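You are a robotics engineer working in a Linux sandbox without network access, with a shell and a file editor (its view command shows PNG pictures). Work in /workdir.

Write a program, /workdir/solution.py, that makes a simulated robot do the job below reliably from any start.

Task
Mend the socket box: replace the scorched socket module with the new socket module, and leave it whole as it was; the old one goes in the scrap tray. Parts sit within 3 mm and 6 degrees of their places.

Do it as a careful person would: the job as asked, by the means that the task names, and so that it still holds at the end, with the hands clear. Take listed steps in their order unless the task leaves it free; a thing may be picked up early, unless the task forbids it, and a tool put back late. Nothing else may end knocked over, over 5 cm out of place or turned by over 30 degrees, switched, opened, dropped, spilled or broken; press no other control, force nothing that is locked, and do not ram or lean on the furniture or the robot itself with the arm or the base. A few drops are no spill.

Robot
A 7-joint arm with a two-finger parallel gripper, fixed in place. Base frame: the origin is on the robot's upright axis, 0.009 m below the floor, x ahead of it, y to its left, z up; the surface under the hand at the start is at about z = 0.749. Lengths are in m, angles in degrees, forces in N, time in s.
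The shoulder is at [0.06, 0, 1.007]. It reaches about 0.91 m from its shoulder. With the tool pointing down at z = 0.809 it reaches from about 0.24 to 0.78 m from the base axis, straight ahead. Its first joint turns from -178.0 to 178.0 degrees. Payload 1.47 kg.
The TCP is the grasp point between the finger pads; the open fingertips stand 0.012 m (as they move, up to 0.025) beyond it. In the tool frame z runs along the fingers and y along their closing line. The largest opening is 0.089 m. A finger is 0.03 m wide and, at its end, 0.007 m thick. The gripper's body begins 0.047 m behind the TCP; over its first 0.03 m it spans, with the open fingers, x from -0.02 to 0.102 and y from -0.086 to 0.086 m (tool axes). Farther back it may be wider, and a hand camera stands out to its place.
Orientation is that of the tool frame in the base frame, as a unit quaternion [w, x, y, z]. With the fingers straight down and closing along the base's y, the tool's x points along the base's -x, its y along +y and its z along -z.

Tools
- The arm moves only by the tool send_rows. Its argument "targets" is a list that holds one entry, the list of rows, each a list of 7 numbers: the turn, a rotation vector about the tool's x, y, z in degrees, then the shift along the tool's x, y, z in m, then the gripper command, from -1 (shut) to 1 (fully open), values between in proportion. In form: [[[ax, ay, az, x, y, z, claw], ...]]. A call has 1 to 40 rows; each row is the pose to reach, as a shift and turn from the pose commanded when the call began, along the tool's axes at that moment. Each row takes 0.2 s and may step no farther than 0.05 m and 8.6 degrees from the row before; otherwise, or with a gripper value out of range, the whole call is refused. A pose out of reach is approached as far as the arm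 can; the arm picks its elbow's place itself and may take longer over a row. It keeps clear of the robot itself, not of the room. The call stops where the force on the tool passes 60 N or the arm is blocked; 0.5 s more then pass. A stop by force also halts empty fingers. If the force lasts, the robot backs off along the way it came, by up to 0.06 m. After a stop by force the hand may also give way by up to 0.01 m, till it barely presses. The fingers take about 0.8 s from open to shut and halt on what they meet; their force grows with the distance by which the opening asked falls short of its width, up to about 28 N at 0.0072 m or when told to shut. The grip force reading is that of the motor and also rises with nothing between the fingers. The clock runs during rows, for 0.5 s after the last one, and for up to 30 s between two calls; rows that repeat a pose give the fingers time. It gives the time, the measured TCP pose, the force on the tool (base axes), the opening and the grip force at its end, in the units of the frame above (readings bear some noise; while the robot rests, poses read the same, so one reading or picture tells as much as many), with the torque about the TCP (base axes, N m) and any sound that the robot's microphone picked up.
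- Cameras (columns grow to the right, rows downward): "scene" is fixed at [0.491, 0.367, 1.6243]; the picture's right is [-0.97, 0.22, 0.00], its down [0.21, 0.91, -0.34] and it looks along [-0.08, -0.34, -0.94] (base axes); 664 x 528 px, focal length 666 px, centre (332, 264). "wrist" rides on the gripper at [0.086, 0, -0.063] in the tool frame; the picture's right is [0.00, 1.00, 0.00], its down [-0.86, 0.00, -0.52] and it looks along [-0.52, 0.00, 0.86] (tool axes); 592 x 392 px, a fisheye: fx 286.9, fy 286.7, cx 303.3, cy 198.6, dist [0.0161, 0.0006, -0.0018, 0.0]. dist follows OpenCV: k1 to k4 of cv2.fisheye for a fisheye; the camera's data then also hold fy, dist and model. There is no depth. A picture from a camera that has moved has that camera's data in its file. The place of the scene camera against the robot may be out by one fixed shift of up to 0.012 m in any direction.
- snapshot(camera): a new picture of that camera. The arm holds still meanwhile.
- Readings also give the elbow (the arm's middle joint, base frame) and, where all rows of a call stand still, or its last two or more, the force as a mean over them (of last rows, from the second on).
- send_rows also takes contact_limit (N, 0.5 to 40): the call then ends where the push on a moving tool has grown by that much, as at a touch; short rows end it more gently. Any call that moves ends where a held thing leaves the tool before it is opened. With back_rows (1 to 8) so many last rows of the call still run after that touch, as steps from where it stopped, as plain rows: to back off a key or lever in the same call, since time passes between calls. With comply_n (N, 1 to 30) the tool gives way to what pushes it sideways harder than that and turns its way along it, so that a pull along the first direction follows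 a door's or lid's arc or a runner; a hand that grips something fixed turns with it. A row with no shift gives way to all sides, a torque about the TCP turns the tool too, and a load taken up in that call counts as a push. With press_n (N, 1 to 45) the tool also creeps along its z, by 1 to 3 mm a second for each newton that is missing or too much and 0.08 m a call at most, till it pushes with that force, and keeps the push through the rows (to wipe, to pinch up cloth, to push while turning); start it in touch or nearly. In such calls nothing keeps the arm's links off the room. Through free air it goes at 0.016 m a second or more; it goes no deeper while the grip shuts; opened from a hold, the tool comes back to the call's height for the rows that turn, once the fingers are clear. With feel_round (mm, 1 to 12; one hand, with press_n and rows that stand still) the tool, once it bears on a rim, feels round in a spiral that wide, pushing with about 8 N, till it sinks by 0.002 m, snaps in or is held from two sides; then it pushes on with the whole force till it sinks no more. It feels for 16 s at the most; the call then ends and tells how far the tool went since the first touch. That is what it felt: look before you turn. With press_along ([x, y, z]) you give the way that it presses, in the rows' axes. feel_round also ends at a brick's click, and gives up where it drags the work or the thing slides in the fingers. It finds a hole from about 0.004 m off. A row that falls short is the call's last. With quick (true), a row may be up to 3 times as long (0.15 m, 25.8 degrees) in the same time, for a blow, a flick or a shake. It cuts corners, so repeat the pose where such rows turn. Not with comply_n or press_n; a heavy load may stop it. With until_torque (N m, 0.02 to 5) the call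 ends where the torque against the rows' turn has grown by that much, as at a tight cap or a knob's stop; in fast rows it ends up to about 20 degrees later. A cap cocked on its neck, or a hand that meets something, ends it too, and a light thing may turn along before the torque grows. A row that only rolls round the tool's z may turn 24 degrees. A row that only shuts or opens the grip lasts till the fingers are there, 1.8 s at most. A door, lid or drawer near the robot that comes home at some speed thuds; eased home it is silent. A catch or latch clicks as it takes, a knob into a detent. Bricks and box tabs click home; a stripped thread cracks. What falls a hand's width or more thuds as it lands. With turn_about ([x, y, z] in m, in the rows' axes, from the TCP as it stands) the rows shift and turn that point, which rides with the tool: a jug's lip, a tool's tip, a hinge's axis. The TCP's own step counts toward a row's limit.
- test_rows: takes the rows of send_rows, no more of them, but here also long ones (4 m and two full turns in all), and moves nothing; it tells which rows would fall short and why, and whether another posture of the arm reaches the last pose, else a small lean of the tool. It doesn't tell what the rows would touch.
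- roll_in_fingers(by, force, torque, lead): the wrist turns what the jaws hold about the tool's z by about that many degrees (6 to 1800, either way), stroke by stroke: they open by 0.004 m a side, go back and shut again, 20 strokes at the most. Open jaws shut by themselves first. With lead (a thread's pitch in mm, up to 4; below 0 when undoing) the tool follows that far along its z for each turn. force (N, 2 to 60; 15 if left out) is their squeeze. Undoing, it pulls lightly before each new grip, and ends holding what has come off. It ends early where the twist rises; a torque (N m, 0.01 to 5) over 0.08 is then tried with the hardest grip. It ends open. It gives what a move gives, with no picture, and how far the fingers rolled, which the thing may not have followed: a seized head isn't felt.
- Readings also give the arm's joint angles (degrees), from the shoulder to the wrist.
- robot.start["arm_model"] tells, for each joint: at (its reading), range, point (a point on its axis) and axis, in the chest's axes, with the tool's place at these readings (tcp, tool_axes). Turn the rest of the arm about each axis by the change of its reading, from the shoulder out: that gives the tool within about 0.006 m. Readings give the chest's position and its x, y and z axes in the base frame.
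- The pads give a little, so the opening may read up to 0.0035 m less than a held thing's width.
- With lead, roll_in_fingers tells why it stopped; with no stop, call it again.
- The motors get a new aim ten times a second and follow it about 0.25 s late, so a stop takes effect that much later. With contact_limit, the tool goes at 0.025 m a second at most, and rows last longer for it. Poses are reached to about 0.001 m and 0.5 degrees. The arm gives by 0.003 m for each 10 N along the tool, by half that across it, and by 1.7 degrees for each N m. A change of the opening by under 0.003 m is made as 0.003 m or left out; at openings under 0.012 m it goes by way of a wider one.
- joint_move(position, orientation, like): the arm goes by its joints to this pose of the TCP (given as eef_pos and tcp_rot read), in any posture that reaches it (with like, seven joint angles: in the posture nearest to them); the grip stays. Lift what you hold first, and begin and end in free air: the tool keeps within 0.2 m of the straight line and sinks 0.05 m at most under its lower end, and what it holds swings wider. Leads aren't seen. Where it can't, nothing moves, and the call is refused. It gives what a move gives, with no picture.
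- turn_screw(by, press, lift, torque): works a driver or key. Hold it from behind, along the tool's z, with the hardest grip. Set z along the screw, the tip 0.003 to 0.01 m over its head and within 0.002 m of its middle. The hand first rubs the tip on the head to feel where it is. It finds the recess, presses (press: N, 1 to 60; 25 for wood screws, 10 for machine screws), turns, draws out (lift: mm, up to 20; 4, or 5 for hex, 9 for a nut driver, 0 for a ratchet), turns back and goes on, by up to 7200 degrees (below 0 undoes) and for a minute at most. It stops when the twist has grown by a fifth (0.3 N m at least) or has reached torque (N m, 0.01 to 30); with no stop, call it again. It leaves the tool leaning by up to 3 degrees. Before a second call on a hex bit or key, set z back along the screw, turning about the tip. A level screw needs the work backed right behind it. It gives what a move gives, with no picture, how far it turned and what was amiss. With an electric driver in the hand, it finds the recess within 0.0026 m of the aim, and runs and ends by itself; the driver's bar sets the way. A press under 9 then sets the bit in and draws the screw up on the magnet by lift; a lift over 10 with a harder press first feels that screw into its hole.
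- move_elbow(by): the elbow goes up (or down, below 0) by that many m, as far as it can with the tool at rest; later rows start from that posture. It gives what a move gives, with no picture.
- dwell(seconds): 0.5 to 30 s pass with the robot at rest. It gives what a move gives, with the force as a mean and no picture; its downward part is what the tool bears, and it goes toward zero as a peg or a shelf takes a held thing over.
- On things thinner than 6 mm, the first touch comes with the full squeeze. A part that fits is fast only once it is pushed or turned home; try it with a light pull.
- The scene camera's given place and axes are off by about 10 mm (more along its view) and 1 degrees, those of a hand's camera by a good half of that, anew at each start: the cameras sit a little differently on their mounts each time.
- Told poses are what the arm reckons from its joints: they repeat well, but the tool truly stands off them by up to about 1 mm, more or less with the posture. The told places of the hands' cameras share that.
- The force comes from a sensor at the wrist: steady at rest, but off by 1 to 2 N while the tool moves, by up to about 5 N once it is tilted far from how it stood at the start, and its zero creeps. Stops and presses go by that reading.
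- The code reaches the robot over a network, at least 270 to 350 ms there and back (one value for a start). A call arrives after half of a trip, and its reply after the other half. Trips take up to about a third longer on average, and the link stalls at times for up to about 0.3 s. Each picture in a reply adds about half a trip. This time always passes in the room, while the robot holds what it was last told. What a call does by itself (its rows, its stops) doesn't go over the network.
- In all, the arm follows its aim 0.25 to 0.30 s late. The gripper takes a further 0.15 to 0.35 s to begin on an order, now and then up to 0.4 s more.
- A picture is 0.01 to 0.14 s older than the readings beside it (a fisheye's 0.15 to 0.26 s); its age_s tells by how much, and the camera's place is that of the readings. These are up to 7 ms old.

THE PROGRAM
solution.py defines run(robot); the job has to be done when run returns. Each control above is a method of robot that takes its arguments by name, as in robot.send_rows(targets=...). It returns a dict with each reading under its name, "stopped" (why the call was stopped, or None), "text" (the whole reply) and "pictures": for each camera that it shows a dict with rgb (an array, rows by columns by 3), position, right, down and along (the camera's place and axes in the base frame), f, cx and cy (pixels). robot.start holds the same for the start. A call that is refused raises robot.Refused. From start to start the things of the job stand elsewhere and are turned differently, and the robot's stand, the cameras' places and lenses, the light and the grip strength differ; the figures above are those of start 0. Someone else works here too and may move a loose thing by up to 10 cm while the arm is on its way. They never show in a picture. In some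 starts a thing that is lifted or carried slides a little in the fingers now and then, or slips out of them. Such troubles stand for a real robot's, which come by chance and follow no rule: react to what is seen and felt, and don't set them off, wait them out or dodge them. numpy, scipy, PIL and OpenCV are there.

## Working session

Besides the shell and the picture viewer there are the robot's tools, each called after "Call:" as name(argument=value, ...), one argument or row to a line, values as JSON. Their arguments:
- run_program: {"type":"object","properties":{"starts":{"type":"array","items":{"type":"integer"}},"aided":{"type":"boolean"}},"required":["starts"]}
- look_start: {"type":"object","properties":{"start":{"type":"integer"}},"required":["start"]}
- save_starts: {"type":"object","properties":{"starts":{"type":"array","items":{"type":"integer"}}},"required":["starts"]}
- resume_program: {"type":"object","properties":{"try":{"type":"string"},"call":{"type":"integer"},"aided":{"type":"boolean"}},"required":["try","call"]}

Start 0 reads:
clock: 0.0
eef_pos: [0.4278, 0.0632, 1.1136]
tcp_rot: [0.001, 0.0, 1.0, 0.0]
wrist_force: [0.0, 0.0, 0.0]
moment: [0.0, 0.0, 0.0]
width: 0.0888
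grip_force: 0.1
joint angles: [84.1, -39.1, -49.6, 110.7, -28.9, 96.2, -141.7]
elbow: [0.084, -0.1609, 1.2561]
chest position: [-0.0001, 0.0001, 1.0071]
chest axes: [[1.0, 0.0002, 0.0], [-0.0002, 1.0, 0.0], [0.0, 0.0, 1.0]]
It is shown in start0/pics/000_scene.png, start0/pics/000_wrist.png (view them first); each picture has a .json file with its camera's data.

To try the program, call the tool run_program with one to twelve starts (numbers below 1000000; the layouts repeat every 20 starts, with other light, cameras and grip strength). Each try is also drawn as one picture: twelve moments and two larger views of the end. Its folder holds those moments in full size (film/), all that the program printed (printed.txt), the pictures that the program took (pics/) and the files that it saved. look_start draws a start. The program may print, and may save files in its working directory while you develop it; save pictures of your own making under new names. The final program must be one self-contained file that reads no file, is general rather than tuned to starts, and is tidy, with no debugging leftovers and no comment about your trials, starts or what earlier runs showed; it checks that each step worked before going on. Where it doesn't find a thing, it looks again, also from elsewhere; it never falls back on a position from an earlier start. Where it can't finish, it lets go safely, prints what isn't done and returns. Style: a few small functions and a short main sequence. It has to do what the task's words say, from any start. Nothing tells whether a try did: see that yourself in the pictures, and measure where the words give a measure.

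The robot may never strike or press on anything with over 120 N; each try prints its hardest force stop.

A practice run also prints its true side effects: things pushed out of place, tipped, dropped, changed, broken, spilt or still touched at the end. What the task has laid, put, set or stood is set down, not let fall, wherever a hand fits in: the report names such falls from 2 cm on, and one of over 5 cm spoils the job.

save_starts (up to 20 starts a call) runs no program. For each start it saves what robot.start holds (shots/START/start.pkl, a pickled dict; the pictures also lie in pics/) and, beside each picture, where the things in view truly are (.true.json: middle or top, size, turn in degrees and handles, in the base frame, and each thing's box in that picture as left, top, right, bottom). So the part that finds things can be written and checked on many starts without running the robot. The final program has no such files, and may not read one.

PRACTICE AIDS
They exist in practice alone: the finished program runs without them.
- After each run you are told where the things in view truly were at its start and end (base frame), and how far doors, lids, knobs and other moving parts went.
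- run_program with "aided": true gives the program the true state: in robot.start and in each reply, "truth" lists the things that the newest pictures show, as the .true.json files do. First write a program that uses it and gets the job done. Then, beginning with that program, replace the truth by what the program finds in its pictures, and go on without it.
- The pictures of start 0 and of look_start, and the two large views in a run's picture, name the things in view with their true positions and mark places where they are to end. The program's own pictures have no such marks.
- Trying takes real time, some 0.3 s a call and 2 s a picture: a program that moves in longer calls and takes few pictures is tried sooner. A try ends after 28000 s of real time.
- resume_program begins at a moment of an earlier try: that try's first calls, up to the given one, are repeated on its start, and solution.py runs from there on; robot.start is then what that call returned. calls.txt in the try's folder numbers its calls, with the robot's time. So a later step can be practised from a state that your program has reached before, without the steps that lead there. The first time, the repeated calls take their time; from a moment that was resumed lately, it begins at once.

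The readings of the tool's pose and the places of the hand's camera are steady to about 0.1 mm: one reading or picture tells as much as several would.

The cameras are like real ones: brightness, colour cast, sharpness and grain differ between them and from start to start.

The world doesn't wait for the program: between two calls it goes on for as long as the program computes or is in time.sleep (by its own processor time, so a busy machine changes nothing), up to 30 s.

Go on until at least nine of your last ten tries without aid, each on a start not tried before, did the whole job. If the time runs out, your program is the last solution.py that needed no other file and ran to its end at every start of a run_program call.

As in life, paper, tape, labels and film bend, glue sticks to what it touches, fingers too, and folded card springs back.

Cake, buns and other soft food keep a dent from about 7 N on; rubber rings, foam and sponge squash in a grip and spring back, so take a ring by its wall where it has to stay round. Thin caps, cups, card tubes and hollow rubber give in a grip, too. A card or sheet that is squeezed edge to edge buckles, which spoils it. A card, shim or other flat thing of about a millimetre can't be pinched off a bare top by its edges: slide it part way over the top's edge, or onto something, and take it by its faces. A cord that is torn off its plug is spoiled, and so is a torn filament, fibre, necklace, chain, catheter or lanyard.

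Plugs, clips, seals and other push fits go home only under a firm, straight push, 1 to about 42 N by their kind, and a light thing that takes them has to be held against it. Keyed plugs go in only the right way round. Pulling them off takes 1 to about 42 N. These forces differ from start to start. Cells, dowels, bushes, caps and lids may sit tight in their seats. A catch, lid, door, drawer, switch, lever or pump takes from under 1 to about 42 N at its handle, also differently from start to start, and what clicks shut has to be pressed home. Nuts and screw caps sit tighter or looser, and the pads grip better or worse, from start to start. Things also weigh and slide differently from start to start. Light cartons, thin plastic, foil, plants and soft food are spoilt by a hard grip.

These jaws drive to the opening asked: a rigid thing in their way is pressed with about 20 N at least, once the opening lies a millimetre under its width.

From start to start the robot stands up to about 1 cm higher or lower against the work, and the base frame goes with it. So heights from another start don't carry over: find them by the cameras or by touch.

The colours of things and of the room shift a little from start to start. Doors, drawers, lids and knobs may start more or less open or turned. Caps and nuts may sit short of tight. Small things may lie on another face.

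```bash
cd /workdir; ls -laR . | head -50; cat start0/pics/*.json; nproc; python3 --version
```

```text
.:
total 16
drwxr-xr-x  4 agent agent 4096 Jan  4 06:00 .
drwxr-xr-x 22 root  root  4096 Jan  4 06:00 ..
drwxr-xr-x  2 agent agent 4096 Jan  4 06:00 pics
drwxr-xr-x  3 agent agent 4096 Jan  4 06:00 start0

./pics:
total 8
drwxr-xr-x 2 agent agent 4096 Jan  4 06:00 .
drwxr-xr-x 4 agent agent 4096 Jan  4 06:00 ..

./start0:
total 12
drwxr-xr-x 3 agent agent 4096 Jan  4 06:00 .
drwxr-xr-x 4 agent agent 4096 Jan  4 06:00 ..
drwxr-xr-x 2 agent agent 4096 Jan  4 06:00 pics

./start0/pics:
total 908
drwxr-xr-x 2 agent agent   4096 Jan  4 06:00 .
drwxr-xr-x 3 agent agent   4096 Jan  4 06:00 ..
-rw-r--r-- 1 agent agent    195 Jan  1  1970 000_scene.json
-rw-r--r-- 1 agent agent 567274 Jan  1  1970 000_scene.png
-rw-r--r-- 1 agent agent    267 Jan  1  1970 000_wrist.json
-rw-r--r-- 1 agent agent 341120 Jan  1  1970 000_wrist.png
{"position": [0.491, 0.367, 1.6243], "right": [-0.9744, 0.2248, 0.0], "down": [0.211, 0.9148, -0.3443], "along": [-0.0774, -0.3355, -0.9388], "f": 665.5, "cx": 332.0, "cy": 264.0, "age_s": 0.095}{"position": [0.3412, 0.0635, 1.177], "right": [0.0002, 1.0, 0.0008], "down": [0.8563, -0.0006, 0.5165], "along": [0.5165, 0.0005, -0.8563], "f": 286.9, "cx": 303.3, "cy": 198.6, "fy": 286.7, "dist": [0.0161, 0.0006, -0.0018, 0.0], "model": "fisheye", "age_s": 0.162}2
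Python 3.13.15
```

View /workdir/start0/pics/000_scene.png

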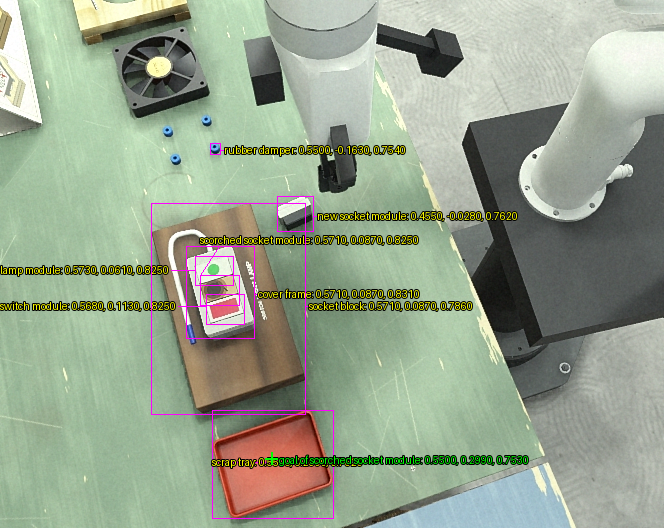

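View /workdir/start0/pics/000_wrist.png

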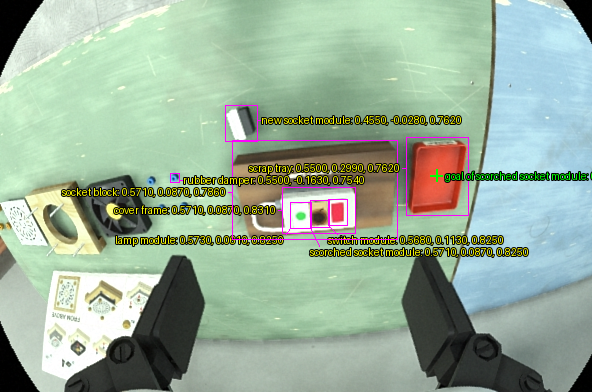

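Call:
save_starts(
  starts=[0,1,2,3,4,5,6,7,8,9,10,11,12,13,14,15,16,17,18,19],
)

```text
shots/0: start.pkl, pics/000_scene.true.json, pics/000_wrist.true.json
shots/1: start.pkl, pics/000_scene.true.json, pics/000_wrist.true.json
shots/2: start.pkl, pics/000_scene.true.json, pics/000_wrist.true.json
shots/3: start.pkl, pics/000_scene.true.json, pics/000_wrist.true.json
shots/4: start.pkl, pics/000_scene.true.json, pics/000_wrist.true.json
shots/5: start.pkl, pics/000_scene.true.json, pics/000_wrist.true.json
shots/6: start.pkl, pics/000_scene.true.json, pics/000_wrist.true.json
shots/7: start.pkl, pics/000_scene.true.json, pics/000_wrist.true.json
shots/8: start.pkl, pics/000_scene.true.json, pics/000_wrist.true.json
shots/9: start.pkl, pics/000_scene.true.json, pics/000_wrist.true.json
shots/10: start.pkl, pics/000_scene.true.json, pics/000_wrist.true.json
shots/11: start.pkl, pics/000_scene.true.json, pics/000_wrist.true.json
shots/12: start.pkl, pics/000_scene.true.json, pics/000_wrist.true.json
shots/13: start.pkl, pics/000_scene.true.json, pics/000_wrist.true.json
shots/14: start.pkl, pics/000_scene.true.json, pics/000_wrist.true.json
shots/15: start.pkl, pics/000_scene.true.json, pics/000_wrist.true.json
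shots/16: start.pkl, pics/000_scene.true.json, pics/000_wrist.true.json
shots/17: start.pkl, pics/000_scene.true.json, pics/000_wrist.true.json
shots/18: start.pkl, pics/000_scene.true.json, pics/000_wrist.true.json
shots/19: start.pkl, pics/000_scene.true.json, pics/000_wrist.true.json
```

Call:
look_start(
  start=1,
)

```text
clock: 0.0
eef_pos: [0.2958, 0.3286, 1.0154]
tcp_rot: [0.001, 0.001, 1.0, 0.001]
wrist_force: [0.0, 0.0, 0.0]
moment: [0.0, 0.0, 0.0]
width: 0.0888
grip_force: 0.2
joint angles: [54.1, -14.1, 0.2, 123.7, 0.1, 70.3, -125.6]
elbow: [0.048, -0.0171, 1.3038]
chest position: [0.0001, 0.0001, 1.007]
chest axes: [[1.0, -0.0004, 0.0], [0.0004, 1.0, 0.0], [0.0, 0.0, 1.0]]
pictures: runs/002_start1/pics/000_scene.png, runs/002_start1/pics/000_wrist.png
```

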